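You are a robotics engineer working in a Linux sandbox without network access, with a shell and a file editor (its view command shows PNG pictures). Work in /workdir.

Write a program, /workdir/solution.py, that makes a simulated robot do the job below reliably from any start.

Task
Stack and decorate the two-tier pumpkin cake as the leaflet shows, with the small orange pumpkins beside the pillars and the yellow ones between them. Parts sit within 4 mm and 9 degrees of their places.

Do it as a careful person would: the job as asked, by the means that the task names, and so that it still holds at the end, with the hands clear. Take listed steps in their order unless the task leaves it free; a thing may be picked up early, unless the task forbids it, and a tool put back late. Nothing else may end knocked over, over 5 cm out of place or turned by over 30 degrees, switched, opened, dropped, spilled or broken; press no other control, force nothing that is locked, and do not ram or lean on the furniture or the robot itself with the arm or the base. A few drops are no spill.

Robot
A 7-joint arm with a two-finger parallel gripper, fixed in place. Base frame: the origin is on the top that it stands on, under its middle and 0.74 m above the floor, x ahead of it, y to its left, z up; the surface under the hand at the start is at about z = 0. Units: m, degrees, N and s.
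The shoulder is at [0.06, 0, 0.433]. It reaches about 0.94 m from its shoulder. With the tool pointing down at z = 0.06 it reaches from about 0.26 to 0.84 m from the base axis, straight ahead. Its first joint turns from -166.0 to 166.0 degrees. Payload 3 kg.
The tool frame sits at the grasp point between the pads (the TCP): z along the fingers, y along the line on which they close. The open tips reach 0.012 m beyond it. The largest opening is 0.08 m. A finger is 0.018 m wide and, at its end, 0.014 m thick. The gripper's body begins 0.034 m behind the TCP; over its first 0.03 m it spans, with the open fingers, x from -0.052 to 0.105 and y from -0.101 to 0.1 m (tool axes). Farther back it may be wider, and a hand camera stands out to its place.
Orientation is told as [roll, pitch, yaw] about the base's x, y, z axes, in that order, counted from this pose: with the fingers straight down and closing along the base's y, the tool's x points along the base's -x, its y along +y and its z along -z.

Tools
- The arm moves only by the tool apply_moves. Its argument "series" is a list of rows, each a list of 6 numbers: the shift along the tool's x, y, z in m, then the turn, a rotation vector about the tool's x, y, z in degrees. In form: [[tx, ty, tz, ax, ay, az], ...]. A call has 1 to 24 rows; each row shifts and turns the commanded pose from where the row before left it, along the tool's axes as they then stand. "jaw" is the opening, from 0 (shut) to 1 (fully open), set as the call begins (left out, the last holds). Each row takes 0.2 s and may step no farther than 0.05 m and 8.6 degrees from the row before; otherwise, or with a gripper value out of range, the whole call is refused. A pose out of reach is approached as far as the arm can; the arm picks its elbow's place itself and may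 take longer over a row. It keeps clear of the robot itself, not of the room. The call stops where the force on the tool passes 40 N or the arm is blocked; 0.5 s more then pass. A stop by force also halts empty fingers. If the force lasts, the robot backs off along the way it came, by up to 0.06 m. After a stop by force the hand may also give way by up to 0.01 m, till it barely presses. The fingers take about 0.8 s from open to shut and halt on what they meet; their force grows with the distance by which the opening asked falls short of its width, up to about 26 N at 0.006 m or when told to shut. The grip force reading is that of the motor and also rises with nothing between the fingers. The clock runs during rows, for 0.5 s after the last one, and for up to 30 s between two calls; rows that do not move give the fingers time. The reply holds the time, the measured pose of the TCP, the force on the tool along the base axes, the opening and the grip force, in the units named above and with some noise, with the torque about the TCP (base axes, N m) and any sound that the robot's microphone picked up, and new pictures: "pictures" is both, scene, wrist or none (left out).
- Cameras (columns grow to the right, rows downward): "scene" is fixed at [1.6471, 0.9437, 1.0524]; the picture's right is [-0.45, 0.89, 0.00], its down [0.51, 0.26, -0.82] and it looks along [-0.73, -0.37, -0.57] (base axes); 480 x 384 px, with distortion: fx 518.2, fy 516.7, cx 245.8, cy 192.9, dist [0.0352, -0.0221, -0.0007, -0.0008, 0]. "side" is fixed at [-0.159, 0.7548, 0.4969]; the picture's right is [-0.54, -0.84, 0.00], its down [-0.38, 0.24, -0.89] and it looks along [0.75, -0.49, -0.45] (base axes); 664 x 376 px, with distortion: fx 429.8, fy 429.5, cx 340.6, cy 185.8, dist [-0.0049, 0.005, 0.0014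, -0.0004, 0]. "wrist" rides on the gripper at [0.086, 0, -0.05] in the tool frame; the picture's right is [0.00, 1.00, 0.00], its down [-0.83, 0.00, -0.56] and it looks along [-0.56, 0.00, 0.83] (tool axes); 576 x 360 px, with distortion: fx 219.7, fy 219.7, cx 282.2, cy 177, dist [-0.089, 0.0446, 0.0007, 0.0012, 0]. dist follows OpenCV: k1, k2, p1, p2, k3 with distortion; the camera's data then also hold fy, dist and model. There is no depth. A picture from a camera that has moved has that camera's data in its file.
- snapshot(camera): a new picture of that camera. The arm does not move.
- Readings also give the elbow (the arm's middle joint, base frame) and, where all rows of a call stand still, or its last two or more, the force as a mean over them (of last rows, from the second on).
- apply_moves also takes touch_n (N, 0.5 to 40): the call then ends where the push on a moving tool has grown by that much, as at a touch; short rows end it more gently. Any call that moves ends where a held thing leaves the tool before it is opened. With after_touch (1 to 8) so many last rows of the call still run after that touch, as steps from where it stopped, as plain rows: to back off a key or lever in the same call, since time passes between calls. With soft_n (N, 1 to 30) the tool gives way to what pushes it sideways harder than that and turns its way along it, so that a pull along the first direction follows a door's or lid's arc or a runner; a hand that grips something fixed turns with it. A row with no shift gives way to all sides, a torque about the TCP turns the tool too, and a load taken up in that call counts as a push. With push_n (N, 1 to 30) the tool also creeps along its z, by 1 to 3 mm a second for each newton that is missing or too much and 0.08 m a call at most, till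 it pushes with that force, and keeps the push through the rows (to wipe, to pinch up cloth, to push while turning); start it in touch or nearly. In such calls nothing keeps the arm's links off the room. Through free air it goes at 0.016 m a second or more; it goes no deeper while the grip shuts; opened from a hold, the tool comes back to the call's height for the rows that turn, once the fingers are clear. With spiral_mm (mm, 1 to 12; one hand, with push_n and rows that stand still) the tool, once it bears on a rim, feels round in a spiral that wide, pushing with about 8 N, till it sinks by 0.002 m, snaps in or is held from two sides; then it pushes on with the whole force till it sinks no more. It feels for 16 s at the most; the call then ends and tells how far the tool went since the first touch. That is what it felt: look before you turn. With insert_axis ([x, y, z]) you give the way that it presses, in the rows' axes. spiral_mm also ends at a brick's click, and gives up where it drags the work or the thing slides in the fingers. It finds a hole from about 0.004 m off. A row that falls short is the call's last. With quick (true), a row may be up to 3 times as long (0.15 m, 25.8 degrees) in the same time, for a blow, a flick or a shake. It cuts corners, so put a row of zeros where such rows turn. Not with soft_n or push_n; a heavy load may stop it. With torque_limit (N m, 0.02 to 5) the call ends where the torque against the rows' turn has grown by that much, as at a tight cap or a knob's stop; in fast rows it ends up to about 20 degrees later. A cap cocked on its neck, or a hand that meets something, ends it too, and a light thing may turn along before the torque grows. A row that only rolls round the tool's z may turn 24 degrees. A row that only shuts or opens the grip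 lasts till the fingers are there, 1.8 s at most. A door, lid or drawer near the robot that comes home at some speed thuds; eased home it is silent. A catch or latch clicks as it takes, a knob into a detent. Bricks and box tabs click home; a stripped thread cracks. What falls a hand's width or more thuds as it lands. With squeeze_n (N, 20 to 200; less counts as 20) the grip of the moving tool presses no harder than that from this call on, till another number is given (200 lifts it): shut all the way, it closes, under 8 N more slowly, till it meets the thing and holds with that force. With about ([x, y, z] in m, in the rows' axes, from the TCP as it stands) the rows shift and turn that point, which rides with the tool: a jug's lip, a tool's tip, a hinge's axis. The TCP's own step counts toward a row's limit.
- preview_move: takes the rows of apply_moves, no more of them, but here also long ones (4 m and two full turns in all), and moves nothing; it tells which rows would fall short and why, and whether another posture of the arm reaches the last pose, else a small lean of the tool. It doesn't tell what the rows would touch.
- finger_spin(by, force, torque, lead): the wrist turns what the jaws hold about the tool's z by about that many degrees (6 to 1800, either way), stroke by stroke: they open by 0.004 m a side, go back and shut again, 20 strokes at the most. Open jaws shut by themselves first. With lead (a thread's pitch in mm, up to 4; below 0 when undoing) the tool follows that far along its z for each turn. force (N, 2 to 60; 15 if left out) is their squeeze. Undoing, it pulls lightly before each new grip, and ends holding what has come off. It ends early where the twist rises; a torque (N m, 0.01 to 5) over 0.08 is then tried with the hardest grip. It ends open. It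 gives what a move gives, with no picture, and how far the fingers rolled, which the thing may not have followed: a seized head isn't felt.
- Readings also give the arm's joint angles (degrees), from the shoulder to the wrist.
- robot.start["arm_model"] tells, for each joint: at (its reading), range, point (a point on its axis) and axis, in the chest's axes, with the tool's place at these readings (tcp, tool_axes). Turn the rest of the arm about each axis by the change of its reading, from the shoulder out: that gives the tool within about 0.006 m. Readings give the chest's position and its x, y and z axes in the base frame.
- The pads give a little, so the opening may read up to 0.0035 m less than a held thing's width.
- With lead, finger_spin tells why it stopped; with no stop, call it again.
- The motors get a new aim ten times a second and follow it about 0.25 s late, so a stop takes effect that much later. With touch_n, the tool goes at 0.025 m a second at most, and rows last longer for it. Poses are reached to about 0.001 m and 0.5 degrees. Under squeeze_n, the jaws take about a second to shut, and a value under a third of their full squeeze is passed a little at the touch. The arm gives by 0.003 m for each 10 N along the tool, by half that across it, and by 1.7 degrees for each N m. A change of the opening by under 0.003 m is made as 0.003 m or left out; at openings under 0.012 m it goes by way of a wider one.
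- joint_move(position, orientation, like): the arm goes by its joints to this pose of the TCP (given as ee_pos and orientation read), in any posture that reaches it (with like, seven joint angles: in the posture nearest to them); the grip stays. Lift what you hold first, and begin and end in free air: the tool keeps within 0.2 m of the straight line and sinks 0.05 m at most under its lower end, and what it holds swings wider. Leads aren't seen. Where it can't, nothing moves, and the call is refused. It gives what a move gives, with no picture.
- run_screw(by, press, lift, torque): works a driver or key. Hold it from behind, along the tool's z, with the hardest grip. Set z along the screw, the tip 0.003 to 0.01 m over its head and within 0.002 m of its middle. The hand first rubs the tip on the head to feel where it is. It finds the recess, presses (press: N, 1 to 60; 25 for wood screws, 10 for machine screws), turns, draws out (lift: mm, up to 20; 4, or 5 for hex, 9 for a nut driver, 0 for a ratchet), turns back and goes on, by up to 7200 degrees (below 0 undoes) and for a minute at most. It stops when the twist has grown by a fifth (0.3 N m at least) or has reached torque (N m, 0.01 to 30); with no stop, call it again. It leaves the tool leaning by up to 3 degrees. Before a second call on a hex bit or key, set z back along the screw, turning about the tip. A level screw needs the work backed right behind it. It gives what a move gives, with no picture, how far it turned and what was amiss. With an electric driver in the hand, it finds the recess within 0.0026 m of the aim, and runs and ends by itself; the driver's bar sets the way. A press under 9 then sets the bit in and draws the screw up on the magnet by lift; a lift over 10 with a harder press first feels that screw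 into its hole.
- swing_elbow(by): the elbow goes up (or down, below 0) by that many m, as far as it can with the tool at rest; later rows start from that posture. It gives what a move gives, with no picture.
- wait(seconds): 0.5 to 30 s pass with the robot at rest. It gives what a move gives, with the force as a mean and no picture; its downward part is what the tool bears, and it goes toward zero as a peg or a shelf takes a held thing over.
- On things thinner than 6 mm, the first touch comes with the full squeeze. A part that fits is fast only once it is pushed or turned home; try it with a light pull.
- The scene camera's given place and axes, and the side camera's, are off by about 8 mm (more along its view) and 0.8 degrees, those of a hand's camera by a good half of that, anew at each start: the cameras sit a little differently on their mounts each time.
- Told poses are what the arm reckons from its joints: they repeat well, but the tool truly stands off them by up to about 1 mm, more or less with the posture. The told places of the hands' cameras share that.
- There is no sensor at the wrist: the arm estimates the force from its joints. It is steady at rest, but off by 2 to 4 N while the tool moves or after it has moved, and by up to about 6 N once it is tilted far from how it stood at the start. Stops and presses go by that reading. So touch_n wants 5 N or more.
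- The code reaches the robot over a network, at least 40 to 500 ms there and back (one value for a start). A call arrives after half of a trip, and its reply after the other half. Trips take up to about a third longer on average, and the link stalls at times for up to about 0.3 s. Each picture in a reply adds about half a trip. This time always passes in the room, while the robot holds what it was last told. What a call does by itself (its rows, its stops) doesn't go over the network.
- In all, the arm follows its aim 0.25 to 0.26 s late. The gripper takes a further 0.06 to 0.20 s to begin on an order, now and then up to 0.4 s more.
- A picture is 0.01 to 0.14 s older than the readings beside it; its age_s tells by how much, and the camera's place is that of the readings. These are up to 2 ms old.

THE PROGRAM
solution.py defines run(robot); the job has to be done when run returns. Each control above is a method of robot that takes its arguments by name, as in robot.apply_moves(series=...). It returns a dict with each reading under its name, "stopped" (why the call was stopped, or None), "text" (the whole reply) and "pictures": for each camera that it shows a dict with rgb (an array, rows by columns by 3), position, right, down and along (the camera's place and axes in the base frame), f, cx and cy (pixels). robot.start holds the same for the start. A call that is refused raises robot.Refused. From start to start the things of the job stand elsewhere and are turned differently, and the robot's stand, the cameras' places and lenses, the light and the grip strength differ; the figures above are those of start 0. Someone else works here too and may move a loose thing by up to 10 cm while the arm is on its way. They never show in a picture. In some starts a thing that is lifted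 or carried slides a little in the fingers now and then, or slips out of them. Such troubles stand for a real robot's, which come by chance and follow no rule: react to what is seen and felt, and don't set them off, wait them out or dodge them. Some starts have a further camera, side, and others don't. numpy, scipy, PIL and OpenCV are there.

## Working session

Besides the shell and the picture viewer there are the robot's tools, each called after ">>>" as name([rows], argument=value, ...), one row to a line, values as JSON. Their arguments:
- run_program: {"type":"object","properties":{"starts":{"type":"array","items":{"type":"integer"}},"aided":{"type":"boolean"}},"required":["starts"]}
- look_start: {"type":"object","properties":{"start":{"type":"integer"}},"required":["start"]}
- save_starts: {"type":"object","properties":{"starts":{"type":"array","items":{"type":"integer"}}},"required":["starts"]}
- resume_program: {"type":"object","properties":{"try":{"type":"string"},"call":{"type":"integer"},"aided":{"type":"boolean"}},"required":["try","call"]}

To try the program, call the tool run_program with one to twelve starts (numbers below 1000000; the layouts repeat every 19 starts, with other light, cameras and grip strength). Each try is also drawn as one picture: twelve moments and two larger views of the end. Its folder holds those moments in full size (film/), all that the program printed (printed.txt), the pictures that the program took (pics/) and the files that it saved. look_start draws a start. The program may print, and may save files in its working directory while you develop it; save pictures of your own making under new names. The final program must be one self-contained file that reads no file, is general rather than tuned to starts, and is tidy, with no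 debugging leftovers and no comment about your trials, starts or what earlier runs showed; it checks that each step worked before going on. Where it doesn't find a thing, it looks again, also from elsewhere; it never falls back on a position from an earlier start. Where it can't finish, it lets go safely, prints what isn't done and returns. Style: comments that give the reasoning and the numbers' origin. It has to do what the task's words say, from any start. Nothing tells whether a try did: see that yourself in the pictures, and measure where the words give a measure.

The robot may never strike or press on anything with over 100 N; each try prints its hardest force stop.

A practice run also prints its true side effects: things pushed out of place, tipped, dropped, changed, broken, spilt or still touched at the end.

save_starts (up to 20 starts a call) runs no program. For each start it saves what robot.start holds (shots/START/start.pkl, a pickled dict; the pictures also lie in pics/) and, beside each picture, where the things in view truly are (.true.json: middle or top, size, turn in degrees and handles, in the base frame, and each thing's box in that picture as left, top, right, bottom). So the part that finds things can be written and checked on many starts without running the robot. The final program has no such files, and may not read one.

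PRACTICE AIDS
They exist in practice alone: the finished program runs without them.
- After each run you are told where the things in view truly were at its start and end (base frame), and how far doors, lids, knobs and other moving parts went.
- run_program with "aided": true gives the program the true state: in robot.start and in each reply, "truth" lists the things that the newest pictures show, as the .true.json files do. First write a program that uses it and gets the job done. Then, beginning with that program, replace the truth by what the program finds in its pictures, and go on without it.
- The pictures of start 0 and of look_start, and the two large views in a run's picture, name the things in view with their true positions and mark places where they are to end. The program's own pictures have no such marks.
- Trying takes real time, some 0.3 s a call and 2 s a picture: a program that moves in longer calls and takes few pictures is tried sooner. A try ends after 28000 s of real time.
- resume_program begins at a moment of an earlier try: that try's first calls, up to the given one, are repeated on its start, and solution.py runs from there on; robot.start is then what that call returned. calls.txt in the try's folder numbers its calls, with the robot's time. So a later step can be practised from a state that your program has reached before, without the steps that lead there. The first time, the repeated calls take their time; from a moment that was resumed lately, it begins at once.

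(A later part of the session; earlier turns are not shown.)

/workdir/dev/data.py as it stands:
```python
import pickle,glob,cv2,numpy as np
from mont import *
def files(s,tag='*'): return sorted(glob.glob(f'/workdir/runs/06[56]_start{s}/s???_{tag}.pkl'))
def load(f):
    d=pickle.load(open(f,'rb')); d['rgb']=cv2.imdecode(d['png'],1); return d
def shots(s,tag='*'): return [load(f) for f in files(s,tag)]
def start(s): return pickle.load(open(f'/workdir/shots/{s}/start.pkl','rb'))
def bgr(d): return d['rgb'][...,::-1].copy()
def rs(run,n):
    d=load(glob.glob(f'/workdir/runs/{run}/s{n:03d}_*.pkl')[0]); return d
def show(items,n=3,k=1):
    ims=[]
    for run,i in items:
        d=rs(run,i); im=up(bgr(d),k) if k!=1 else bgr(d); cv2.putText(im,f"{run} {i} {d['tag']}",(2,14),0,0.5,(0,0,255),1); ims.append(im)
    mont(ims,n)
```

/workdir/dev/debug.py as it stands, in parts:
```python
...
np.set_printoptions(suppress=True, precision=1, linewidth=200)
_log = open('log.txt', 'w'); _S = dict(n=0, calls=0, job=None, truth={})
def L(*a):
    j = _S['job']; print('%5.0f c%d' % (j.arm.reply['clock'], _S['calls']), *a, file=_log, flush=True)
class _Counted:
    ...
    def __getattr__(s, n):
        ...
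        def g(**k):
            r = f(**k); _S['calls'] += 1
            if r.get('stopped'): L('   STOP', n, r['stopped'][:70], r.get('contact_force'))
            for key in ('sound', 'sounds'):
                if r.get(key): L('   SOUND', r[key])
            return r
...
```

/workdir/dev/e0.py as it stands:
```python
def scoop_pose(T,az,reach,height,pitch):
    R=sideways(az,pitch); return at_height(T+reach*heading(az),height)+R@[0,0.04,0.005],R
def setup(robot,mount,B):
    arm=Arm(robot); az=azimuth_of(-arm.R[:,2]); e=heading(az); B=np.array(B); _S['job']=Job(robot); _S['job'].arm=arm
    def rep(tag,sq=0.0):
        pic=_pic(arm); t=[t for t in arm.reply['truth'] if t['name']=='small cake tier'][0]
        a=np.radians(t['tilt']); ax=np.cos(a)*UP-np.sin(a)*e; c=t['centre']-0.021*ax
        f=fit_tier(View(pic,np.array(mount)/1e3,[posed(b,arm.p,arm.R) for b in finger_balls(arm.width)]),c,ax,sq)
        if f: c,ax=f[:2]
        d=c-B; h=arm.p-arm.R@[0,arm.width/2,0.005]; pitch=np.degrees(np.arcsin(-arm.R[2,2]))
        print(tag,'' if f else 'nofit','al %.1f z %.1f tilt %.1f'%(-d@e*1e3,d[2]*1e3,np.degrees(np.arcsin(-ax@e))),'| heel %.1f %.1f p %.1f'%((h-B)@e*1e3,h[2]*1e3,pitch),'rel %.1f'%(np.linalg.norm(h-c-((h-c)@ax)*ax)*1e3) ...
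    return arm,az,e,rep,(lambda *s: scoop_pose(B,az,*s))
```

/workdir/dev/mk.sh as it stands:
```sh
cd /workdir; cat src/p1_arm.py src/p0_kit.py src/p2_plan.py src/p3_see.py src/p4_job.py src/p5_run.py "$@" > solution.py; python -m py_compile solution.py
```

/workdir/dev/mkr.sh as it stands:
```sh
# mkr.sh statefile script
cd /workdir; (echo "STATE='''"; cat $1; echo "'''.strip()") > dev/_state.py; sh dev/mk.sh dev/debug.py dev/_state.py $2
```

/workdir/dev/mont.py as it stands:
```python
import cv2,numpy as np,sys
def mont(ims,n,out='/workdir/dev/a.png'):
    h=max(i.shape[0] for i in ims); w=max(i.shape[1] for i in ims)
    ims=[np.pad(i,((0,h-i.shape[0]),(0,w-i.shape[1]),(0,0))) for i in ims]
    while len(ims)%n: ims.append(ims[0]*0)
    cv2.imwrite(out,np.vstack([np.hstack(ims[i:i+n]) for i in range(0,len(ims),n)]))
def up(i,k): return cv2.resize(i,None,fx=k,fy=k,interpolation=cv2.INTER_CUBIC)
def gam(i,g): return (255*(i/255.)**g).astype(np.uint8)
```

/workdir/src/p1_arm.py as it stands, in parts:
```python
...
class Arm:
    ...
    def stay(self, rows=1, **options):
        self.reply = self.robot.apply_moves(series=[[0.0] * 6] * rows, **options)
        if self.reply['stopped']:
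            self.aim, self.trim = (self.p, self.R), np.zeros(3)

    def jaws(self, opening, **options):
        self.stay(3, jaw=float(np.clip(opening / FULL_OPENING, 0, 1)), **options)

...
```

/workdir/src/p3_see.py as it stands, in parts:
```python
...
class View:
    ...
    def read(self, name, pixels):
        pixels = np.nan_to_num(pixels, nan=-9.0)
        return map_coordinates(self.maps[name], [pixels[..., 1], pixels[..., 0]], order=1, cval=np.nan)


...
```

```bash
cd /workdir/runs; for s in 0 9 12 5 11 2; do echo == $s; grep -e overview -e look_at_boards -e MISS -e STOP -e CHANGE 092_start$s/log.txt | cut -c1-150 | head -4; done; sed -n 262,285p 092_start0/calls.txt | cut -c1-200
```

```text
== 0
    5 c2 overview [461.8 252.    0. ] [463.4  76.6   0. ] [83, 108]
   34 c14 look_at_boards [] 11 True pics 7
  425 c263    STOP apply_moves stopped in row 3: the held thing left the tool; the commanded pose is  [1.3, -5.5, -3.2]
  429 c265    STOP apply_moves stopped in row 5: the held thing left the tool; the commanded pose is  [0.3, -4.5, -1.5]
== 9
    4 c2 overview [ 461.5 -194.6    0. ] [ 320.  -302.1    0. ] [89, 114]
   36 c16 look_at_boards [] 11 True pics 8
  418 c265    STOP apply_moves stopped in row 3: the held thing left the tool; the commanded pose is  [2.5, -0.2, 1.3]
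  420 c266    STOP apply_moves stopped in row 3: the held thing left the tool; the commanded pose is  [2.4, 0.1, -0.3]
== 12
    4 c2 overview [463.1 190.    0. ] [484.5  13.6   0. ] [93, 113]
   37 c14 look_at_boards [] 11 True pics 7
  486 c261    STOP apply_moves stopped in row 3: the held thing left the tool; the commanded pose is  [0.9, -2.4, -0.6]
  526 c279 overview [465.2 198.7   0. ] [486.6  20.4   0. ] [105, 134]
== 5
    5 c2 overview [472.1 249.    0. ] [512.9  66.9   0. ] [94, 116]
   36 c14 look_at_boards [] 11 True pics 7
  144 c77 enters MISS
  148 c80 enters MISS
== 11
    4 c2 overview [466.2 247.1   0. ] [450.1  75.6   0. ] [95, 121]
   36 c14 look_at_boards [] 11 True pics 7
  215 c105 enters MISS
  221 c109 enters MISS
== 2
    4 c2 overview [461.9 245.8   0. ] [408.7  64.3   0. ] [89, 113]
   39 c16 look_at_boards [] 12 True pics 8
  436 c273    STOP apply_moves stopped in row 1: the held thing left the tool; the commanded pose is  [1.7, -1.6, -0.9]
262 425.3 s apply_moves
263 427.6 s apply_moves
264 428.9 s apply_moves
265 430.3 s apply_moves
266 433.6 s joint_move
267 434.4 s apply_moves
268 436.4 s joint_move
269 437.3 s apply_moves
270 440.3 s joint_move
271 441.2 s apply_moves
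272 445.8 s joint_move
273 446.7 s apply_moves
274 449.7 s joint_move
275 451.3 s apply_moves
276 453.4 s apply_moves
277 456.9 s joint_move
278 457.8 s apply_moves
279 463.0 s joint_move
280 463.9 s apply_moves
281 466.0 s joint_move
282 466.9 s apply_moves
283 470.3 s joint_move
284 471.2 s apply_moves
285 473.2 s joint_move
```

```bash
cd /workdir; python - <<'E'
import re
s=open('dev/debug.py').read()
s=s.replace("            if r.get('stopped'): L(","            if n != 'snapshot': print(_S['calls'], n[:5], len(k.get('series', [])), 'jaw %.4f' % (k['jaw'] * .08) if 'jaw' in k else '', r['clock'], r['ee_pos'], r['orientation'], r['contact_force'], r['grip_width'], r['grip_force'], (r.get('stopped') or '')[:40], file=_all, flush=True)\n            if r.get('stopped'): L(")
s=s.replace("_log = open('log.txt', 'w');","_log = open('log.txt', 'w'); _all = open('all.txt', 'w');")
open('dev/debug.py','w').write(s)
E
grep -h calibrate runs/092_start{0,9,12,5}/log.txt; cd dev; python -c "
from data import *
show([('092_start0',37),('092_start9',38),('092_start12',37),('092_start12',38),('092_start5',38),('092_start5',40)])"
```

```text
   24 c10 calibrate [-3.9  0.4 -8.  -6.   4.1  2. ] [464.4 255.1   0. ] 30.0
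   21 c10 calibrate [  1.1   6.8  -2.2 -11.5   8.3  10.3] [ 474.2 -184.1    0. ] 225.0
   27 c10 calibrate [-1.6  4.2 -0.8 -6.5  6.1 -4.8] [465.  204.8   0. ] 149.9
   25 c10 calibrate [ 3.7 -4.  -0.4 -1.6 10.4  9.7] [463.9 254.8   0. ] 149.8
```

View /workdir/dev/a.png

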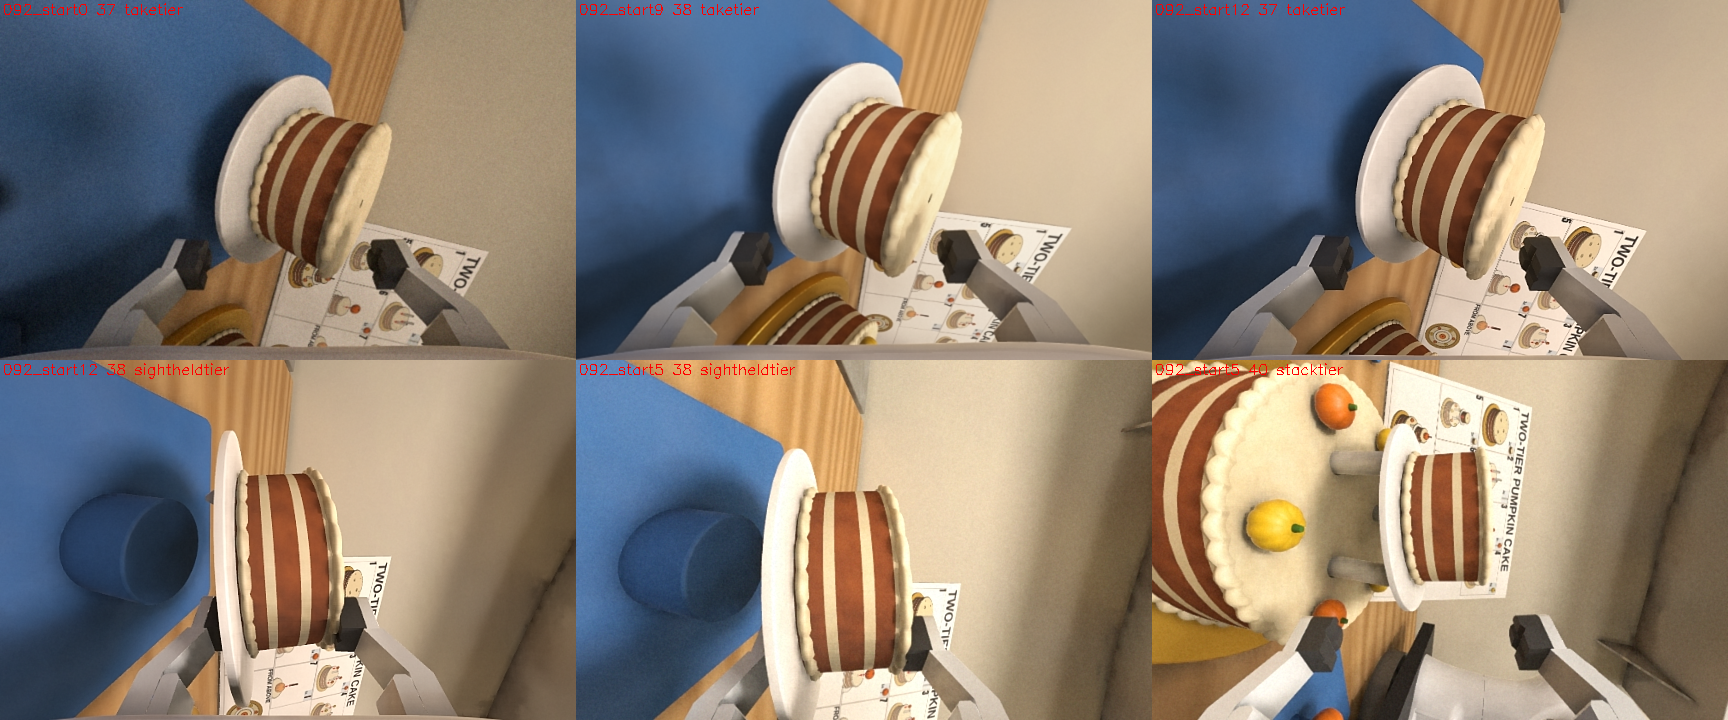

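```bash
cd /workdir; cat > dev/e.py <<'E'
def run(robot):
    arm,az,e,rep,S=setup(robot,[-3.9,0.4,-8,-6,4.1,2],[0.7565,0.209,0]); rep('0')
    arm.jaws(0.0455); print(arm.reply['text'][:400])
    for i in range(3): arm.stay(); print(arm.width,arm.squeeze)
    rep('a',0.15)
    arm.jaws(0.0424); print(arm.reply['stopped'],arm.width,arm.squeeze)
    for i in range(3): arm.stay(); print(arm.width,arm.squeeze)
    rep('b',0.15)
E
sh dev/mk.sh dev/debug.py dev/e0.py dev/e.py
```

```text
(no output)
```

>>> resume_program(try="092_start0", call=262, aided=true)

```text
start 0: the program ran to its end; ended at 438 s after 11 calls; force stops 0; side effects: cake upper is still touched; picture: runs/093_start0/film.png
truly, at the start (base frame, m): cake pillar middle [0.684, 0.355, 0.07], turned -177.0 degrees; cake pillar middle [0.749, 0.358, 0.07], turned -177.0 degrees; cake pillar middle [0.814, 0.362, 0.07], turned -177.0 degrees; small sugar pumpkin middle [0.262, 0.37, 0.036], turned -178.0 degrees; small sugar pumpkin middle [0.198, 0.368, 0.036], turned -178.0 degrees; small sugar pumpkin middle [0.2, 0.303, 0.036], turned -178.0 degrees; small sugar pumpkin middle [0.265, 0.305, 0.036], turned -178.0 degrees; small sugar pumpkin middle [0.133, 0.365, 0.036], turned -178.0 degrees; small sugar pumpkin middle [0.135, 0.3, 0.036], turned -178.0 degrees; small cake tier middle [0.757, 0.209, 0.073], turned -177.0 degrees; large sugar pumpkin middle [0.244, 0.21, 0.041], turned -178.0 degrees; cinnamon stick middle [0.159, 0.206, 0.032], turned -178.0 degrees; cake leaflet middle [0.465, -0.025, 0.133], turned 180.0 degrees; large cake tier middle [0.465, 0.255, 0.039], turned -180.0 degrees
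truly, at the end (base frame, m): cake pillar middle [0.503, 0.277, 0.07], turned -83.0 degrees; cake pillar middle [0.426, 0.277, 0.07], turned -109.0 degrees; cake pillar middle [0.464, 0.21, 0.07], turned -102.0 degrees; small sugar pumpkin middle [0.535, 0.296, 0.08], turned 112.0 degrees; small sugar pumpkin middle [0.465, 0.336, 0.08], turned -168.0 degrees; small sugar pumpkin middle [0.465, 0.174, 0.08], turned -12.0 degrees; small sugar pumpkin middle [0.394, 0.214, 0.08], turned 123.0 degrees; small sugar pumpkin middle [0.396, 0.296, 0.08], turned -133.0 degrees; small sugar pumpkin middle [0.535, 0.214, 0.08], turned 117.0 degrees; small cake tier middle [0.76, 0.202, 0.08], turned -174.0 degrees; large sugar pumpkin middle [0.244, 0.21, 0.041], turned -178.0 degrees; cinnamon stick middle [0.159, 0.206, 0.032], turned -178.0 degrees; tier board middle [0.755, 0.243, 0.026], turned -177.0 degrees; large cake tier middle [0.465, 0.255, 0.039], turned -180.0 degrees; cake leaflet middle [0.465, -0.025, 0.133], turned 180.0 degrees
0  al -2.0 z 57.5 tilt 9.1 | heel 46.7 64.6 p 18.0 rel 45.3 [ 0.6 -5.  -3.2] 0.0799 0.2 -175.0
clock: 428.6
ee_pos: [0.7444, 0.2369, 0.1002]
orientation: [72.0, -0.2, -157.0]
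contact_force: [0.4, -4.4, -0.9]
mean force: [0.81, -4.73, -1.71]
moment: [0.13, 0.09, -0.2]
grip_width: 0.0468
grip_force: 5.7
joint angles: [37.7, 79.6, -7.1, 51.9, -62.4, 83.6, -139.1]
elbow: [0.3239, 0.1911, 0.4101]
joints allow a turn about the tool's z of: [260.0, -70.0]
chest position: [-0.0001, -0.0001, 0.433]

0.0468 4.8
0.0468 5.6
0.0468 5.1
a  al 0.2 z 61.0 tilt 20.1 | heel 42.3 79.5 p 18.0 rel 46.3 [ 0.4 -4.5 -0.8] 0.0468 5.1 -174.0
None 0.0439 8.2
0.0439 8.6
0.0439 8.4
0.0439 8.8
b  al 0.4 z 61.1 tilt 20.4 | heel 41.8 81.3 p 18.2 rel 46.6 [ 0.5 -4.5 -1.1] 0.0439 8.6 -174.0
```

```bash
cd /workdir; cat > dev/e.py <<'E'
def run(robot):
    arm,az,e,rep,S=setup(robot,[-3.9,0.4,-8,-6,4.1,2],[0.7565,0.209,0]); print(arm.reply['text'][:420])
    for i in range(3): arm.stay(); print(arm.width,arm.squeeze)
    rep('a',0.15)
    arm.jaws(0.0424); print(arm.reply['stopped'],arm.width,arm.squeeze)
    for i in range(3): arm.stay(); print(arm.width,arm.squeeze)
    rep('b',0.15)
E
sh dev/mk.sh dev/debug.py dev/e0.py dev/e.py
```

```text
(no output)
```

>>> resume_program(try="092_start0", call=263, aided=true)

```text
start 0: the program ran to its end; ended at 438 s after 9 calls; force stops 0; side effects: cake upper broken; picture: runs/094_start0/film.png
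truly, at the start (base frame, m): cake pillar middle [0.684, 0.355, 0.07], turned -177.0 degrees; cake pillar middle [0.749, 0.358, 0.07], turned -177.0 degrees; cake pillar middle [0.814, 0.362, 0.07], turned -177.0 degrees; small sugar pumpkin middle [0.262, 0.37, 0.036], turned -178.0 degrees; small sugar pumpkin middle [0.198, 0.368, 0.036], turned -178.0 degrees; small sugar pumpkin middle [0.2, 0.303, 0.036], turned -178.0 degrees; small sugar pumpkin middle [0.265, 0.305, 0.036], turned -178.0 degrees; small sugar pumpkin middle [0.133, 0.365, 0.036], turned -178.0 degrees; small sugar pumpkin middle [0.135, 0.3, 0.036], turned -178.0 degrees; small cake tier middle [0.757, 0.209, 0.073], turned -177.0 degrees; large sugar pumpkin middle [0.244, 0.21, 0.041], turned -178.0 degrees; cinnamon stick middle [0.159, 0.206, 0.032], turned -178.0 degrees; cake leaflet middle [0.465, -0.025, 0.133], turned 180.0 degrees; large cake tier middle [0.465, 0.255, 0.039], turned -180.0 degrees
truly, at the end (base frame, m): cake pillar middle [0.503, 0.277, 0.07], turned -83.0 degrees; cake pillar middle [0.426, 0.277, 0.07], turned -109.0 degrees; cake pillar middle [0.464, 0.21, 0.07], turned -102.0 degrees; small sugar pumpkin middle [0.535, 0.296, 0.08], turned 112.0 degrees; small sugar pumpkin middle [0.465, 0.336, 0.08], turned -168.0 degrees; small sugar pumpkin middle [0.465, 0.174, 0.08], turned -12.0 degrees; small sugar pumpkin middle [0.394, 0.214, 0.08], turned 123.0 degrees; small sugar pumpkin middle [0.396, 0.296, 0.08], turned -133.0 degrees; small sugar pumpkin middle [0.535, 0.214, 0.08], turned 117.0 degrees; small cake tier middle [0.791, 0.14, 0.053], turned -175.0 degrees; large sugar pumpkin middle [0.244, 0.21, 0.041], turned -178.0 degrees; cinnamon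 stick middle [0.159, 0.206, 0.032], turned -178.0 degrees; tier board middle [0.755, 0.243, 0.026], turned -177.0 degrees; large cake tier middle [0.465, 0.255, 0.039], turned -180.0 degrees; cake leaflet middle [0.465, -0.025, 0.133], turned 180.0 degrees
clock: 427.6
ee_pos: [0.7443, 0.2359, 0.1009]
orientation: [71.8, 0.0, -157.0]
contact_force: [1.3, -5.5, -3.2]
mean force: [0.85, -5.23, -2.69]
moment: [0.24, 0.14, -0.2]
grip_width: 0.0407
grip_force: 12.7
joint angles: [37.6, 79.1, -7.1, 52.5, -62.4, 83.3, -138.7]
elbow: [0.3239, 0.1911, 0.412]
joints allow a turn about the tool's z of: [260.0, -70.0]
chest position: [-0.0001, -0.0001, 0.433]
chest axes: [[1.0, 0.
0.0461 2.7
0.0461 2.5
0.0461 2.6
a  al 8.3 z 57.0 tilt 22.8 | heel 41.3 80.8 p 18.4 rel 54.9 [ 0.8 -4.5 -1.1] 0.0461 2.2 -174.0
stopped in row 3: the held thing left the tool; the commanded pose is now the measured one 0.0421 1.8
0.0425 0.0
0.0425 0.1
0.0425 0.0
b  al 69.3 z 34.1 tilt 21.1 | heel 40.5 81.0 p 18.3 rel 119.4 [ 0.9 -4.5 -0.2] 0.0425 0.0 -175.0
```

```bash
cd /workdir/runs; for d in 07[3-9]_* 08[0-3]_* 08[567]_*; do echo == $d; cut -c1-330 $d/printed.txt | head -12; done
```

```text
== 073_start9
tip along 0 side 0 z 77 7 130.0 h 0.066 [3.6 0.7 0.6] 0.0799 0.2 [-0.3 -9.4 35.7]
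0.058 along 6 side 0 z 80 14 131.0 h 0.066 [3.3 0.2 0.7] 0.0581 0.5 [-0.6 -4.5 39.9]
0.052 along 7 side -0 z 80 17 131.0 h 0.066 [3.  0.  0.7] 0.0511 1.8 [-0.  -5.  40.7]
0.058 along 7 side -0 z 80 14 131.0 h 0.066 [3.2 0.4 0.9] 0.0582 0.6 [-0.1 -4.8 40.5]
0.05 along 9 side 1 z 77 18 131.0 h 0.066 [ 2.9  0.2 -0.3] 0.0462 3.0 [-0.4 -6.  43.6]
0.058 along 9 side 1 z 79 13 131.0 h 0.066 [2.5 1.  0.8] 0.0585 0.4 [-0.  -3.8 42.5]
0.048 along 12 side 1 z 75 17 131.0 h 0.066 [ 2.7  0.9 -0.1] 0.0421 9.9 [-0.6 -6.4 46. ]
0.058 along 12 side 1 z 77 13 130.0 h 0.066 [2.3 0.7 1.4] 0.0578 0.0 [-0.6 -4.4 45.1]
0.046 along 14 side 1 z 74 17 131.0 h 0.066 [2.2 0.8 0.2] 0.0406 12.5 [-0.3 -5.7 47.8]
0.058 along 14 side 1 z 76 13 130.0 h 0.066 [2.4 1.2 2.3] 0.058 0.2 [-0.2 -3.8 46.9]
0.044 along 17 side 1 z 73 19 131.0 h 0.066 [2.7 0.3 2.8] 0.043 4.4 [-0.8 -6.3 51.3]
0.058 along 16 side 1 z 75 13 130.0 h 0.066 [2.3 0.7 2.5] 0.058 0.0 [-0.4 -4.6 49.2]
== 074_start9
tip along 0 side 0 z 77 7 130.0 h 0.066 [3.6 0.7 0.6] 0.0799 0.2 [-0.2 -9.  35.6]
dict_keys(['stopped', 'text', 'taken', 'truth', 'pictures']) taken
0.058 58.1/1.0 1.2:58.1/0.2 2.5:58.1/0.5 3.8:58.1/0.1
dict_keys(['stopped', 'text', 'taken', 'truth', 'pictures']) taken
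0.05 44.5/1.8 1.3:50.1/1.5 2.5:50.0/0.5 3.8:50.0/0.9 5.1:50.1/1.3 6.3:50.1/1.1 7.8:50.1/0.9 9.1:50.1/1.6 10.4:50.1/1.8 11.7:50.1/1.8 13.0:50.1/1.5 14.3:50.1/1.5 15.5:50.1/1.2 16.8:50.1/1.6 18.0:50.1/1.4
dict_keys(['stopped', 'text', 'taken', 'truth', 'pictures']) taken
0.058 58.2/1.0 1.3:58.2/0.9 2.5:58.2/0.8 3.8:58.2/1.0
dict_keys(['stopped', 'text', 'taken', 'truth', 'pictures']) taken
0.047 46.5/2.6 1.2:46.6/3.0 2.7:46.6/2.5 3.9:46.6/3.1 5.2:46.6/3.5 6.5:46.6/3.6 7.8:46.6/3.3 9.1:46.6/3.4 10.3:46.6/2.9 11.6:46.6/2.7 12.9:46.6/2.8 14.1:46.6/3.2 15.4:46.6/2.9 16.7:46.6/2.3 18.0:46.6/3.1
dict_keys(['stopped', 'text', 'taken', 'truth', 'pictures']) taken
0.058 57.7/0.1 1.2:57.7/0.2 2.5:57.7/0.4 3.8:57.7/0.6
dict_keys(['stopped', 'text', 'taken', 'truth', 'pictures']) taken
== 075_start0
tip along 0 side 0 z 77 8 -177.0 h 0.066 [ 1.6 -5.5 -3.3] 0.0799 0.3 [-0.1 -8.8 42. ]
0.058 58.0/0.5 0.9:58.0/0.2
0.05 49.0/2.5 0.9:49.0/2.0 1.7:49.0/1.8 2.6:49.0/1.9
0.058 58.0/0.2 0.9:58.0/0.4
0.048 49.0/1.8 0.9:49.0/2.2 1.8:49.0/2.4 2.6:49.0/2.0
0.058 58.0/0.5 0.9:58.0/0.5
0.046 47.5/3.7 0.9:47.2/4.1 1.7:47.2/3.7 2.6:47.2/3.5
0.058 58.3/0.5 0.8:58.3/0.3
0.044 39.6/13.2 0.6:43.9/0.1 1.5:43.9/0.0 3.2:43.9/0.0
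0.058 58.0/0.1 0.8:58.0/0.0
0.042 42.1/0.0 0.9:42.1/0.0 1.8:42.1/0.0 2.7:42.1/0.0
end along 72 side -2 z 55 22 -176.0 h 0.066 [ 0.7 -4.9 -1.8] 0.058 0.1 [  2.3  -4.9 116.6]
== 076_start0
held along 0 side 0 z 86 16 -176.0 h 0.066 [ 0.9 -5.5 -4.5] 0.0428 8.2 [ 0.2 -6.2 48.4]
0.0445 1 44.6/0.1 44.6/0.0 44.6/0.1
0.041 1 40.7/0.1 40.7/0.0 40.7/0.0
0.045 1 44.6/0.0 44.6/0.2 44.6/0.1
0.041 1 40.7/0.0 40.7/0.0 40.7/0.0
0.047 1 46.8/0.1 46.8/0.1 46.8/0.1
0.043 1 42.8/0.0 42.8/0.1 42.8/0.0
0.047 1 46.8/0.0 46.8/0.0 46.8/0.1
0.044 1 43.6/0.0 43.6/0.0 43.6/0.0
0.048 1 47.5/0.1 47.5/0.0 47.5/0.0
0.045 1 44.6/0.1 44.6/0.0 44.6/0.0
end along 49 side -5 z 61 27 -172.0 h 0.066 [ 0.9 -5.5 -4.5] 0.0428 8.2 [  5.2 -17.8 101.8]
== 077_start0
0.044 1 {} 44.3/1.2 44.3/0.7 44.3/0.7 44.3/0.5
0.0435 1 {} 44.3/2.4 44.3/2.4 44.3/2.4 44.3/2.0
0.043 1 {} 43.9/9.8 43.9/5.2 43.9/4.7 43.9/5.2
0.0425 1 {} 43.9/7.3 43.9/7.7 43.9/7.8 43.9/7.6
0.042 1 {} 43.9/7.6 43.9/7.5 43.9/7.1 43.9/8.3
0.041 1 {} 43.6/12.1 43.6/12.1 43.6/12.0 43.6/12.7
0.04 1 {} 43.6/15.2 43.6/15.0 43.6/15.1 43.6/15.2
0.038 1 {} 43.6/25.6 43.2/24.9 43.2/25.7 43.2/25.3
clock: 46.0
ee_pos: [0.2443, 0.2097, 0.0555]
orientation: [0.2, 24.9, 45.0]
contact_force: [1.6, -0.2, 2.9]
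== 078_start9
1.0:0.0/0.1 1.1:0.0/0.0 1.0:0.1/0.1 1.0:0.0/0.0 1.0:0.0/0.1 1.0:0.0/0.1 1.0:0.0/0.1 1.0:0.0/0.1 1.0:0.1/0.0 1.0:0.0/0.1 1.0:0.0/0.1 1.2:0.0/0.1
1.1:0.0/0.1 1.0:0.0/0.1 1.1:0.1/0.0 1.1:0.0/0.1 1.0:0.0/0.1 1.2:0.0/0.1 1.0:0.0/0.0 1.0:0.0/0.1 1.0:0.1/0.0 1.0:0.0/0.1 1.3:0.0/0.0 1.0:0.0/0.1
== 079_start9
0.0152 5.8:15.7/0>1 1.4:15.5/3>2 5.7:15.7/1>0 1.2:15.5/1>1 5.6:15.7/1>0 1.2:15.7/0>0 1.0:15.7/0>0 1.2:15.7/0>0 1.2:15.7/0>0 1.0:15.7/0>0
0.0145 1.6:15.4/18>19 1.6:15.4/19>19 1.7:15.4/19>19 1.4:15.4/19>18 1.4:15.4/19>19 1.2:15.4/18>18 1.4:15.4/19>18 1.1:15.4/19>19 1.2:15.4/19>19 1.2:15.4/19>19
0.013 1.6:15.3/18>19 1.6:15.3/19>19 1.6:15.3/20>19 1.6:15.3/20>20 1.8:15.3/20>19 1.4:15.3/19>20 1.4:15.3/20>20 1.2:15.3/20>20 1.3:15.3/20>20 1.0:15.1/20>21
== 080_start0
cake pillar 1.0:15.1/0>1 1.3:15.1/0>0 1.1:15.1/0>0 | 1.4:14.8/26>26 1.5:14.8/26>26 1.5:14.8/23>23 | 1.3:14.8/18>18 1.5:14.8/19>18 1.1:14.8/19>18 | 1.4:14.8/19>18 1.3:14.8/19>18 1.2:14.8/18>18 |
large sugar pumpkin 1.2:44.3/4>4 1.8:43.9/5>6 1.1:44.3/3>4 | 1.2:43.9/5>4 1.1:43.9/5>5 1.1:43.9/5>5 | 1.1:43.9/8>8 1.1:43.9/8>8 1.2:43.9/7>7 | 1.1:43.6/12>12 1.1:43.6/13>13 1.1:43.6/10>10 |
== 080_start9
cake pillar 1.4:15.3/30>29 1.4:15.3/30>30 1.0:15.3/30>30 | 1.2:15.4/19>19 1.0:15.4/19>19 1.0:15.4/19>18 | 1.5:15.4/18>19 1.4:15.4/18>18 1.2:15.4/19>19 | 1.4:15.4/18>19 1.0:15.4/19>19 1.4:15.4/19>19 |
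large sugar pumpkin 1.0:42.7/29>28 1.0:43.5/3>3 1.0:43.5/3>2 | 1.7:43.5/4>4 1.7:43.5/4>3 1.7:43.5/4>4 | 1.3:43.3/8>7 1.3:43.3/7>7 1.4:43.3/8>8 | 1.3:43.1/11>10 1.4:43.1/11>11 1.3:43.1/11>11 |
== 081_start11
full 0.0428 44.3
== 081_start9
full 0.0427 30.1
== 082_start9
in al 0 sd 0 z 52 tilt 0 131.0 [2.4 0.7 2.2] 0.0797 0.0 [  0.3 -14.8  38.2]
tip al 2 sd 1 z 56 tilt 8 132.0 [2.  1.  1.8] 0.0799 0.6 [ -0.1 -29.5  47.2]
adv3 al 4 sd 1 z 55 tilt 8 132.0 [2.2 1.2 1.5] 0.0799 0.2 [  0.5 -30.1  46.7]
up al 5 sd 1 z 57 tilt 12 132.0 [1.9 0.9 1.5] 0.0799 0.0 [ -0.4 -34.8  49.1]
adv6 al 8 sd 0 z 56 tilt 12 132.0 [2.3 0.2 2.1] 0.0798 0.4 [  0.6 -34.6  48.9]
back al 9 sd 0 z 56 tilt 11 132.0 [1.2 0.6 2.1] 0.0798 0.7 [  0.5 -32.8  54.6]
66 al 10 sd 1 z 58 tilt 16 132.0 [1.5 0.7 2.1] 0.0659 0.2 [  0.1 -30.8  55.9]
51 al 12 sd 1 z 54 tilt 17 132.0 [ 1.8 -0.5  1.7] 0.0452 1.5 [ -0.1 -26.2  58.2]
drag6 al 13 sd 0 z 57 tilt 16 133.0 [2.1 0.3 1.8] 0.051 0.1 [  0.5 -21.3  63.7]
drag12 al 15 sd -0 z 56 tilt 15 133.0 [2.7 0.2 2.8] 0.051 0.3 [  1.1 -21.   71.3]
open al 15 sd 1 z 53 tilt 4 132.0 [2.7 0.2 2.6] 0.0799 0.3 [  0.1 -23.3  72. ]
down al 15 sd 1 z 52 tilt 0 132.0 [2.6 0.1 1.5] 0.0799 0.2 [-1.4 -0.  60.3]
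== 083_start9
63.099999999999994
pushed al -9 sd 0 z 52 tilt 0 132.0 [1.5 0.  1.6] 0.0797 0.1 [ -0.6 -99.8 141.3]
rim al -9 sd 0 z 52 tilt 0 131.0 [1.6 0.7 4.8] 0.0797 0.0 [ 0.6 -0.2 50.8]
in al -7 sd 0 z 52 tilt 0 131.0 [2.9 1.7 4.1] 0.0797 0.0 [  1.2 -16.9  32.4]
tip al -6 sd 0 z 56 tilt 7 131.0 [2.1 0.5 0.9] 0.0799 0.9 [  0.3 -31.5  39. ]
shut al -2 sd 1 z 59 tilt 20 132.0 [ 1.8  0.  -0.2] 0.0449 5.0 [  0.1 -27.3  41. ]
0.006 al -1 sd 1 z 66 tilt 16 132.0 [ 2.3  0.5 -0.6] 0.0455 6.1 [  0.1 -28.4  40.7]
0.03 al -0 sd 2 z 92 tilt 15 132.0 [2.7 0.2 0.2] 0.0455 5.8 [ -0.4 -27.2  40.9]
shaken al 0 sd 0 z 92 tilt 15 132.0 [ 2.9  1.6 -0.5] 0.0455 6.6 [  0.2 -27.7  40.6]
shaken al 1 sd 1 z 91 tilt 15 132.0 [ 2.6  2.1 -1. ] 0.0455 6.0 [ -0.1 -27.5  40.6]
shaken al 1 sd 1 z 91 tilt 15 132.0 [ 2.4  1.2 -0.1] 0.0455 5.2 [ -0.5 -27.9  41.2]
down al 1 sd 0 z 52 tilt 0 131.0 [3.4 0.7 1.8] 0.0795 0.0 [-0.1 -9.8 42.6]
== 085_start0
113.27637237315605 {'name': 'small cake tier', 'centre': [0.756, 0.21, 0.076], 'size': [0.136, 0.136, 0.066], 'yaw': -176.0, 'tilt': 5, 'foot_top_z': [0.035, 0.117]}
now al -3 sd 1 z 55 tilt 5 -176.0 [ 0.9 -5.  -2.5] 0.0799 0.0 [  1.3 -28.   39.2] heel 48.69228452887702 59.662437755782555
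now al -3 sd 1 z 55 tilt 5 -176.0 [ 0.8 -5.3 -2.7] 0.0799 0.0 [  1.4 -27.8  39.1] heel 48.63994025906478 59.462437755782545
== 086_start0
113.19999999999999 {'name': 'small cake tier', 'centre': [0.756, 0.209, 0.077], 'size': [0.136, 0.136, 0.066], 'yaw': -176.0, 'tilt': 8, 'foot_top_z': [0.033, 0.122]}
now al -3 sd 1 z 56 tilt 8 -176.0 [ 0.7 -5.2 -2.1] 0.0799 0.0 [  0.9 -31.3  41.4] heel 49.96457146609516 63.31649724270555
now al -3 sd 1 z 56 tilt 8 -176.0 [ 0.4 -5.2 -2.2] 0.0799 0.0 [  0.9 -31.3  41.1] heel 49.74132300479735 63.21649724270554
== 087_start0
113.1655672602976 {'name': 'small cake tier', 'centre': [0.76, 0.2, 0.078], 'size': [0.136, 0.136, 0.066], 'yaw': -175.0, 'tilt': 20, 'foot_top_z': [0.017, 0.138]}
now al 2 sd 1 z 58 tilt 20 -175.0 [-0.5 -4.7 -0.7] 0.0461 2.5 [  1.2 -27.5  45.4] heel 43.92820844361242 78.83366831984014
now al 2 sd 1 z 58 tilt 20 -175.0 [-0.6 -4.9 -0.8] 0.0461 2.4 [  1.1 -27.4  45.1] heel 43.705016264970695 78.73363760472154
```

```bash
cd /workdir; cat >> dev/e0.py <<'E'
def series(robot,arm,w,n=22,**k):
    arm.reply=robot.apply_moves(series=[[0.0003,0,0,0,0,0]],jaw=w/0.08,**k); t0=arm.reply['clock']; out=['%.1f/%.1f'%(arm.width*1e3,arm.squeeze)]; ims=[]
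    for i in range(n):
        r=robot.snapshot(camera='wrist'); im=r['pictures']['wrist']['rgb']; ims.append(im[200:300:2,170:420]); 
        t=[t for t in r['truth'] if t['name']=='small cake tier'][0]
        out.append('%.2f:%d,%d'%(r['taken']-t0,t['centre'][1]*1e3+.5,t['tilt']))
    arm.stay(); out.append('%.1f/%.1f'%(arm.width*1e3,arm.squeeze)); print(w,*out); cv2.imwrite('ser%d.png'%(w*1e4),np.vstack(ims)[...,::-1])
E
cat > dev/e.py <<'E'
def run(robot):
    arm,az,e,rep,S=setup(robot,[-3.9,0.4,-8,-6,4.1,2],[0.7565,0.209,0])
    series(robot,arm,0.047); rep('a',0.15)
E
sh dev/mk.sh dev/debug.py dev/e0.py dev/e.py
```

```text
(no output)
```

>>> resume_program(try="092_start0", call=262, aided=true)

```text
start 0: the program crashed; ended at 428 s after 2 calls; force stops 0; side effects: cake upper is still touched; picture: runs/095_start0/film.png
truly, at the start (base frame, m): cake pillar middle [0.684, 0.355, 0.07], turned -177.0 degrees; cake pillar middle [0.749, 0.358, 0.07], turned -177.0 degrees; cake pillar middle [0.814, 0.362, 0.07], turned -177.0 degrees; small sugar pumpkin middle [0.262, 0.37, 0.036], turned -178.0 degrees; small sugar pumpkin middle [0.198, 0.368, 0.036], turned -178.0 degrees; small sugar pumpkin middle [0.2, 0.303, 0.036], turned -178.0 degrees; small sugar pumpkin middle [0.265, 0.305, 0.036], turned -178.0 degrees; small sugar pumpkin middle [0.133, 0.365, 0.036], turned -178.0 degrees; small sugar pumpkin middle [0.135, 0.3, 0.036], turned -178.0 degrees; small cake tier middle [0.757, 0.209, 0.073], turned -177.0 degrees; large sugar pumpkin middle [0.244, 0.21, 0.041], turned -178.0 degrees; cinnamon stick middle [0.159, 0.206, 0.032], turned -178.0 degrees; cake leaflet middle [0.465, -0.025, 0.133], turned 180.0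 degrees; large cake tier middle [0.465, 0.255, 0.039], turned -180.0 degrees
truly, at the end (base frame, m): cake pillar middle [0.503, 0.277, 0.07], turned -83.0 degrees; cake pillar middle [0.426, 0.277, 0.07], turned -109.0 degrees; cake pillar middle [0.464, 0.21, 0.07], turned -102.0 degrees; small sugar pumpkin middle [0.535, 0.296, 0.08], turned 112.0 degrees; small sugar pumpkin middle [0.465, 0.336, 0.08], turned -168.0 degrees; small sugar pumpkin middle [0.465, 0.174, 0.08], turned -12.0 degrees; small sugar pumpkin middle [0.394, 0.214, 0.08], turned 123.0 degrees; small sugar pumpkin middle [0.396, 0.296, 0.08], turned -133.0 degrees; small sugar pumpkin middle [0.535, 0.214, 0.08], turned 117.0 degrees; small cake tier middle [0.76, 0.202, 0.08], turned -174.0 degrees; large sugar pumpkin middle [0.244, 0.21, 0.041], turned -178.0 degrees; cinnamon stick middle [0.159, 0.206, 0.032], turned -178.0 degrees; tier board middle [0.755, 0.243, 0.026], turned -177.0 degrees; large cake tier middle [0.465, 0.255, 0.039], turned -180.0 degrees; cake leaflet middle [0.465, -0.025, 0.133], turned 180.0 degrees
Traceback (most recent call last):
  File "solution.py", line 1601, in run
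    series(robot,arm,0.047); rep('a',0.15)
    ~~~~~~^^^^^^^^^^^^^^^^^
  File "solution.py", line 1597, in series
    out.append('%.2f:%d,%d'%(r['taken']-t0,t['centre'][1]*1e3+.5,t['tilt']))
                             ~~~~~~~~~~^~~
TypeError: unsupported operand type(s) for -: 'str' and 'float'
```

```bash
cd /workdir; python - <<'E'
s=open('dev/e0.py').read()
s=s.replace("out.append('%.2f:%d,%d'%(r['taken']-t0,t['centre'][1]*1e3+.5,t['tilt']))","out.append('%d,%d'%(t['centre'][1]*1e3+.5,t['tilt']))")
s=s.replace("print(w,*out);","print(w,*out,'dt %.2f'%((arm.reply['clock']-t0-0.8)/n));")
s=s.replace("ims.append(im[200:300:2,170:420])","ims.append(im[235:300:2,170:420])")
open('dev/e0.py','w').write(s)
E
sh dev/mk.sh dev/debug.py dev/e0.py dev/e.py
```

```text
(no output)
```

>>> resume_program(try="092_start0", call=262, aided=true)

```text
start 0: the program ran to its end; ended at 436 s after 25 calls; force stops 0; side effects: cake upper is still touched; picture: runs/096_start0/film.png
truly, at the start (base frame, m): cake pillar middle [0.684, 0.355, 0.07], turned -177.0 degrees; cake pillar middle [0.749, 0.358, 0.07], turned -177.0 degrees; cake pillar middle [0.814, 0.362, 0.07], turned -177.0 degrees; small sugar pumpkin middle [0.262, 0.37, 0.036], turned -178.0 degrees; small sugar pumpkin middle [0.198, 0.368, 0.036], turned -178.0 degrees; small sugar pumpkin middle [0.2, 0.303, 0.036], turned -178.0 degrees; small sugar pumpkin middle [0.265, 0.305, 0.036], turned -178.0 degrees; small sugar pumpkin middle [0.133, 0.365, 0.036], turned -178.0 degrees; small sugar pumpkin middle [0.135, 0.3, 0.036], turned -178.0 degrees; small cake tier middle [0.757, 0.209, 0.073], turned -177.0 degrees; large sugar pumpkin middle [0.244, 0.21, 0.041], turned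 -178.0 degrees; cinnamon stick middle [0.159, 0.206, 0.032], turned -178.0 degrees; cake leaflet middle [0.465, -0.025, 0.133], turned 180.0 degrees; large cake tier middle [0.465, 0.255, 0.039], turned -180.0 degrees
truly, at the end (base frame, m): cake pillar middle [0.503, 0.277, 0.07], turned -83.0 degrees; cake pillar middle [0.426, 0.277, 0.07], turned -109.0 degrees; cake pillar middle [0.464, 0.21, 0.07], turned -102.0 degrees; small sugar pumpkin middle [0.535, 0.296, 0.08], turned 112.0 degrees; small sugar pumpkin middle [0.465, 0.336, 0.08], turned -168.0 degrees; small sugar pumpkin middle [0.465, 0.174, 0.08], turned -12.0 degrees; small sugar pumpkin middle [0.394, 0.214, 0.08], turned 123.0 degrees; small sugar pumpkin middle [0.396, 0.296, 0.08], turned -133.0 degrees; small sugar pumpkin middle [0.535, 0.214, 0.08], turned 117.0 degrees; small cake tier middle [0.761, 0.202, 0.08], turned -174.0 degrees; large sugar pumpkin middle [0.244, 0.21, 0.041], turned -178.0 degrees; cinnamon stick middle [0.159, 0.206, 0.032], turned -178.0 degrees; tier board middle [0.755, 0.243, 0.026], turned -177.0 degrees; large cake tier middle [0.465, 0.255, 0.039], turned -180.0 degrees; cake leaflet middle [0.465, -0.025, 0.133], turned 180.0 degrees
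0.047 47.5/3.9 202,21 202,21 202,21 202,21 202,21 202,21 202,21 202,21 202,21 202,21 202,21 202,21 202,21 202,21 202,21 202,21 202,21 202,21 202,21 202,21 202,21 202,21 47.5/4.5 dt 0.29
a  al 0.3 z 60.7 tilt 20.8 | heel 42.0 79.4 p 18.3 rel 46.1 [ 0.5 -5.  -1.9] 0.0475 4.0 -174.0
```

```bash
cd /workdir; cat > dev/e.py <<'E'
def run(robot):
    arm,az,e,rep,S=setup(robot,[-3.9,0.4,-8,-6,4.1,2],[0.7565,0.209,0]); sg=1
    for still,w in [(0,0.0475),(0,0.0465),(0,0.046),(0,0.0455),(0,0.045),(0,0.0465),(1,0.047),(1,0.0465),(1,0.046)]:
        sg=-sg; t0=arm.reply['clock']; out=[]
        for i in range(4):
            k=dict(jaw=w/0.08) if i==0 else {}
            arm.reply=robot.apply_moves(series=[[0.0003*sg*(-1)**i*(not still),0,0,0,0,0]],**k); out.append('%.1f:%.1f/%.1f%s'%(arm.reply['clock']-t0,arm.width*1e3,arm.squeeze,'S' if arm.reply['stopped'] else ''))
        print(still,w,*out,end=' '); rep('',0.15); arm.jaws(0.06)
E
sh dev/mk.sh dev/debug.py dev/e0.py dev/e.py
```

```text
(no output)
```

>>> resume_program(try="092_start0", call=262, aided=true)

```text
start 0: the program ran to its end; ended at 485 s after 54 calls; force stops 0; side effects: none; picture: runs/097_start0/film.png
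truly, at the start (base frame, m): cake pillar middle [0.684, 0.355, 0.07], turned -177.0 degrees; cake pillar middle [0.749, 0.358, 0.07], turned -177.0 degrees; cake pillar middle [0.814, 0.362, 0.07], turned -177.0 degrees; small sugar pumpkin middle [0.262, 0.37, 0.036], turned -178.0 degrees; small sugar pumpkin middle [0.198, 0.368, 0.036], turned -178.0 degrees; small sugar pumpkin middle [0.2, 0.303, 0.036], turned -178.0 degrees; small sugar pumpkin middle [0.265, 0.305, 0.036], turned -178.0 degrees; small sugar pumpkin middle [0.133, 0.365, 0.036], turned -178.0 degrees; small sugar pumpkin middle [0.135, 0.3, 0.036], turned -178.0 degrees; small cake tier middle [0.757, 0.209, 0.073], turned -177.0 degrees; large sugar pumpkin middle [0.244, 0.21, 0.041], turned -178.0 degrees; cinnamon stick middle [0.159, 0.206, 0.032], turned -178.0 degrees; cake leaflet middle [0.465, -0.025, 0.133], turned 180.0 degrees; large cake tier middle [0.465, 0.255, 0.039], turned -180.0 degrees
truly, at the end (base frame, m): cake pillar middle [0.503, 0.277, 0.07], turned -83.0 degrees; cake pillar middle [0.426, 0.277, 0.07], turned -109.0 degrees; cake pillar middle [0.464, 0.21, 0.07], turned -102.0 degrees; small sugar pumpkin middle [0.535, 0.296, 0.08], turned 112.0 degrees; small sugar pumpkin middle [0.465, 0.336, 0.08], turned -168.0 degrees; small sugar pumpkin middle [0.465, 0.174, 0.08], turned -12.0 degrees; small sugar pumpkin middle [0.394, 0.214, 0.08], turned 123.0 degrees; small sugar pumpkin middle [0.396, 0.296, 0.08], turned -133.0 degrees; small sugar pumpkin middle [0.535, 0.214, 0.08], turned 117.0 degrees; small cake tier middle [0.792, 0.145, 0.056], turned -172.0 degrees; large sugar pumpkin middle [0.244, 0.21, 0.041], turned -178.0 degrees; cinnamon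 stick middle [0.159, 0.206, 0.032], turned -178.0 degrees; tier board middle [0.755, 0.243, 0.026], turned -177.0 degrees; large cake tier middle [0.465, 0.255, 0.039], turned -180.0 degrees; cake leaflet middle [0.465, -0.025, 0.133], turned 180.0 degrees
0 0.0475 1.7:47.9/1.1S 3.2:43.6/15.5 4.1:48.6/2.6 5.0:48.2/2.1   al 4.5 z 59.0 tilt 21.6 | heel 41.4 78.7 p 18.1 rel 49.9 [ 1.5 -4.7 -1.7] 0.0482 2.1 -173.0
0 0.0465 2.5:46.4/0.1S 3.4:46.4/0.0 4.3:46.4/0.2 5.2:46.4/0.1   al 65.0 z 36.8 tilt 21.9 | heel 40.9 79.5 p 18.3 rel 114.4 [ 0.9 -4.1 -0.9] 0.0464 0.0 -172.0
0 0.046 1.3:45.7/0.0 2.2:45.7/0.1 3.1:45.7/0.0 4.0:45.7/0.0   al 65.1 z 36.8 tilt 21.8 | heel 40.8 79.8 p 18.3 rel 114.4 [ 0.9 -4.3 -0.8] 0.0457 0.0 -172.0
0 0.0455 1.1:45.7/0.1 2.0:45.7/0.0 2.8:45.7/0.0 3.7:45.7/0.0   al 65.0 z 36.8 tilt 21.9 | heel 40.8 79.7 p 18.3 rel 114.3 [ 0.8 -4.1 -0.9] 0.0457 0.1 -172.0
0 0.045 1.1:44.6/0.1 2.0:44.6/0.0 2.9:44.6/0.0 3.8:44.6/0.1   al 65.0 z 36.8 tilt 21.9 | heel 40.4 80.1 p 18.3 rel 114.1 [ 0.9 -4.3 -0.7] 0.0446 0.0 -172.0
0 0.0465 1.0:46.4/0.1 1.9:46.4/0.0 2.8:46.4/0.0 3.7:46.4/0.0   al 65.1 z 36.8 tilt 21.8 | heel 40.7 79.2 p 18.3 rel 114.1 [ 0.9 -4.3 -0.9] 0.0464 0.0 -172.0
1 0.047 1.1:46.4/0.1 2.0:46.4/0.0 2.9:46.4/0.1 3.8:46.4/0.1   al 64.9 z 36.8 tilt 21.8 | heel 40.7 79.4 p 18.3 rel 114.0 [ 0.8 -4.1 -1.4] 0.0464 0.1 -172.0
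1 0.0465 1.3:46.4/0.0 2.2:46.4/0.0 3.1:46.4/0.0 4.0:46.4/0.1   al 64.9 z 36.8 tilt 21.8 | heel 40.6 79.3 p 18.3 rel 113.9 [ 0.8 -4.2 -1.6] 0.0464 0.1 -172.0
1 0.046 1.1:45.7/0.0 2.0:45.7/0.1 2.9:45.7/0.1 3.8:45.7/0.0   al 65.0 z 36.8 tilt 21.9 | heel 40.5 79.7 p 18.3 rel 114.0 [ 0.8 -4.  -1.5] 0.0457 0.1 -172.0
```

```bash
cd /workdir; cat > dev/e.py <<'E'
def run(robot):
    arm,az,e,rep,S=setup(robot,[-3.9,0.4,-8,-6,4.1,2],[0.7565,0.209,0])
    def rel():
        r=robot.snapshot(camera='wrist'); t=[t for t in r['truth'] if t['name']=='small cake tier'][0]
        return np.round(arm.R.T@(t['centre']-arm.p)*1e3,1),t['tilt']
    for w in [0.0475,0.048,0.047,0.0465,0.046,0.0455,0.045,0.0485]:
        t0=arm.reply['clock']; out=[]
        for i in range(4):
            k=dict(jaw=w/0.08) if i==0 else {}
            arm.reply=robot.apply_moves(series=[[0,0.002*(-1)**i,0,0,0,0]],**k); out.append('%.1f:%.1f/%.1f%s'%(arm.reply['clock']-t0,arm.width*1e3,arm.squeeze,'S' if arm.reply['stopped'] else ''))
        print(w,*out,*rel())
        if arm.squeeze<0.5: break
        arm.jaws(0.06)
E
sh dev/mk.sh dev/debug.py dev/e0.py dev/e.py
```

```text
(no output)
```

>>> resume_program(try="092_start0", call=262, aided=true)

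```text
start 0: the program ran to its end; ended at 430 s after 5 calls; force stops 0; side effects: none; picture: runs/098_start0/film.png
truly, at the start (base frame, m): cake pillar middle [0.684, 0.355, 0.07], turned -177.0 degrees; cake pillar middle [0.749, 0.358, 0.07], turned -177.0 degrees; cake pillar middle [0.814, 0.362, 0.07], turned -177.0 degrees; small sugar pumpkin middle [0.262, 0.37, 0.036], turned -178.0 degrees; small sugar pumpkin middle [0.198, 0.368, 0.036], turned -178.0 degrees; small sugar pumpkin middle [0.2, 0.303, 0.036], turned -178.0 degrees; small sugar pumpkin middle [0.265, 0.305, 0.036], turned -178.0 degrees; small sugar pumpkin middle [0.133, 0.365, 0.036], turned -178.0 degrees; small sugar pumpkin middle [0.135, 0.3, 0.036], turned -178.0 degrees; small cake tier middle [0.757, 0.209, 0.073], turned -177.0 degrees; large sugar pumpkin middle [0.244, 0.21, 0.041], turned -178.0 degrees; cinnamon stick middle [0.159, 0.206, 0.032], turned -178.0 degrees; cake leaflet middle [0.465, -0.025, 0.133], turned 180.0 degrees; large cake tier middle [0.465, 0.255, 0.039], turned -180.0 degrees
truly, at the end (base frame, m): cake pillar middle [0.503, 0.277, 0.07], turned -83.0 degrees; cake pillar middle [0.426, 0.277, 0.07], turned -109.0 degrees; cake pillar middle [0.464, 0.21, 0.07], turned -102.0 degrees; small sugar pumpkin middle [0.535, 0.296, 0.08], turned 112.0 degrees; small sugar pumpkin middle [0.465, 0.336, 0.08], turned -168.0 degrees; small sugar pumpkin middle [0.465, 0.174, 0.08], turned -12.0 degrees; small sugar pumpkin middle [0.394, 0.214, 0.08], turned 123.0 degrees; small sugar pumpkin middle [0.396, 0.296, 0.08], turned -133.0 degrees; small sugar pumpkin middle [0.535, 0.214, 0.08], turned 117.0 degrees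; small cake tier middle [0.782, 0.146, 0.057], turned -176.0 degrees; large sugar pumpkin middle [0.244, 0.21, 0.041], turned -178.0 degrees; cinnamon stick middle [0.159, 0.206, 0.032], turned -178.0 degrees; tier board middle [0.755, 0.243, 0.026], turned -177.0 degrees; large cake tier middle [0.465, 0.255, 0.039], turned -180.0 degrees; cake leaflet middle [0.465, -0.025, 0.133], turned 180.0 degrees
0.0475 2.1:48.6/1.7S 2.9:42.1/11.9S 3.8:47.2/0.1 4.7:47.2/0.1 [ -0.3 -10.7 106.2] 24
```

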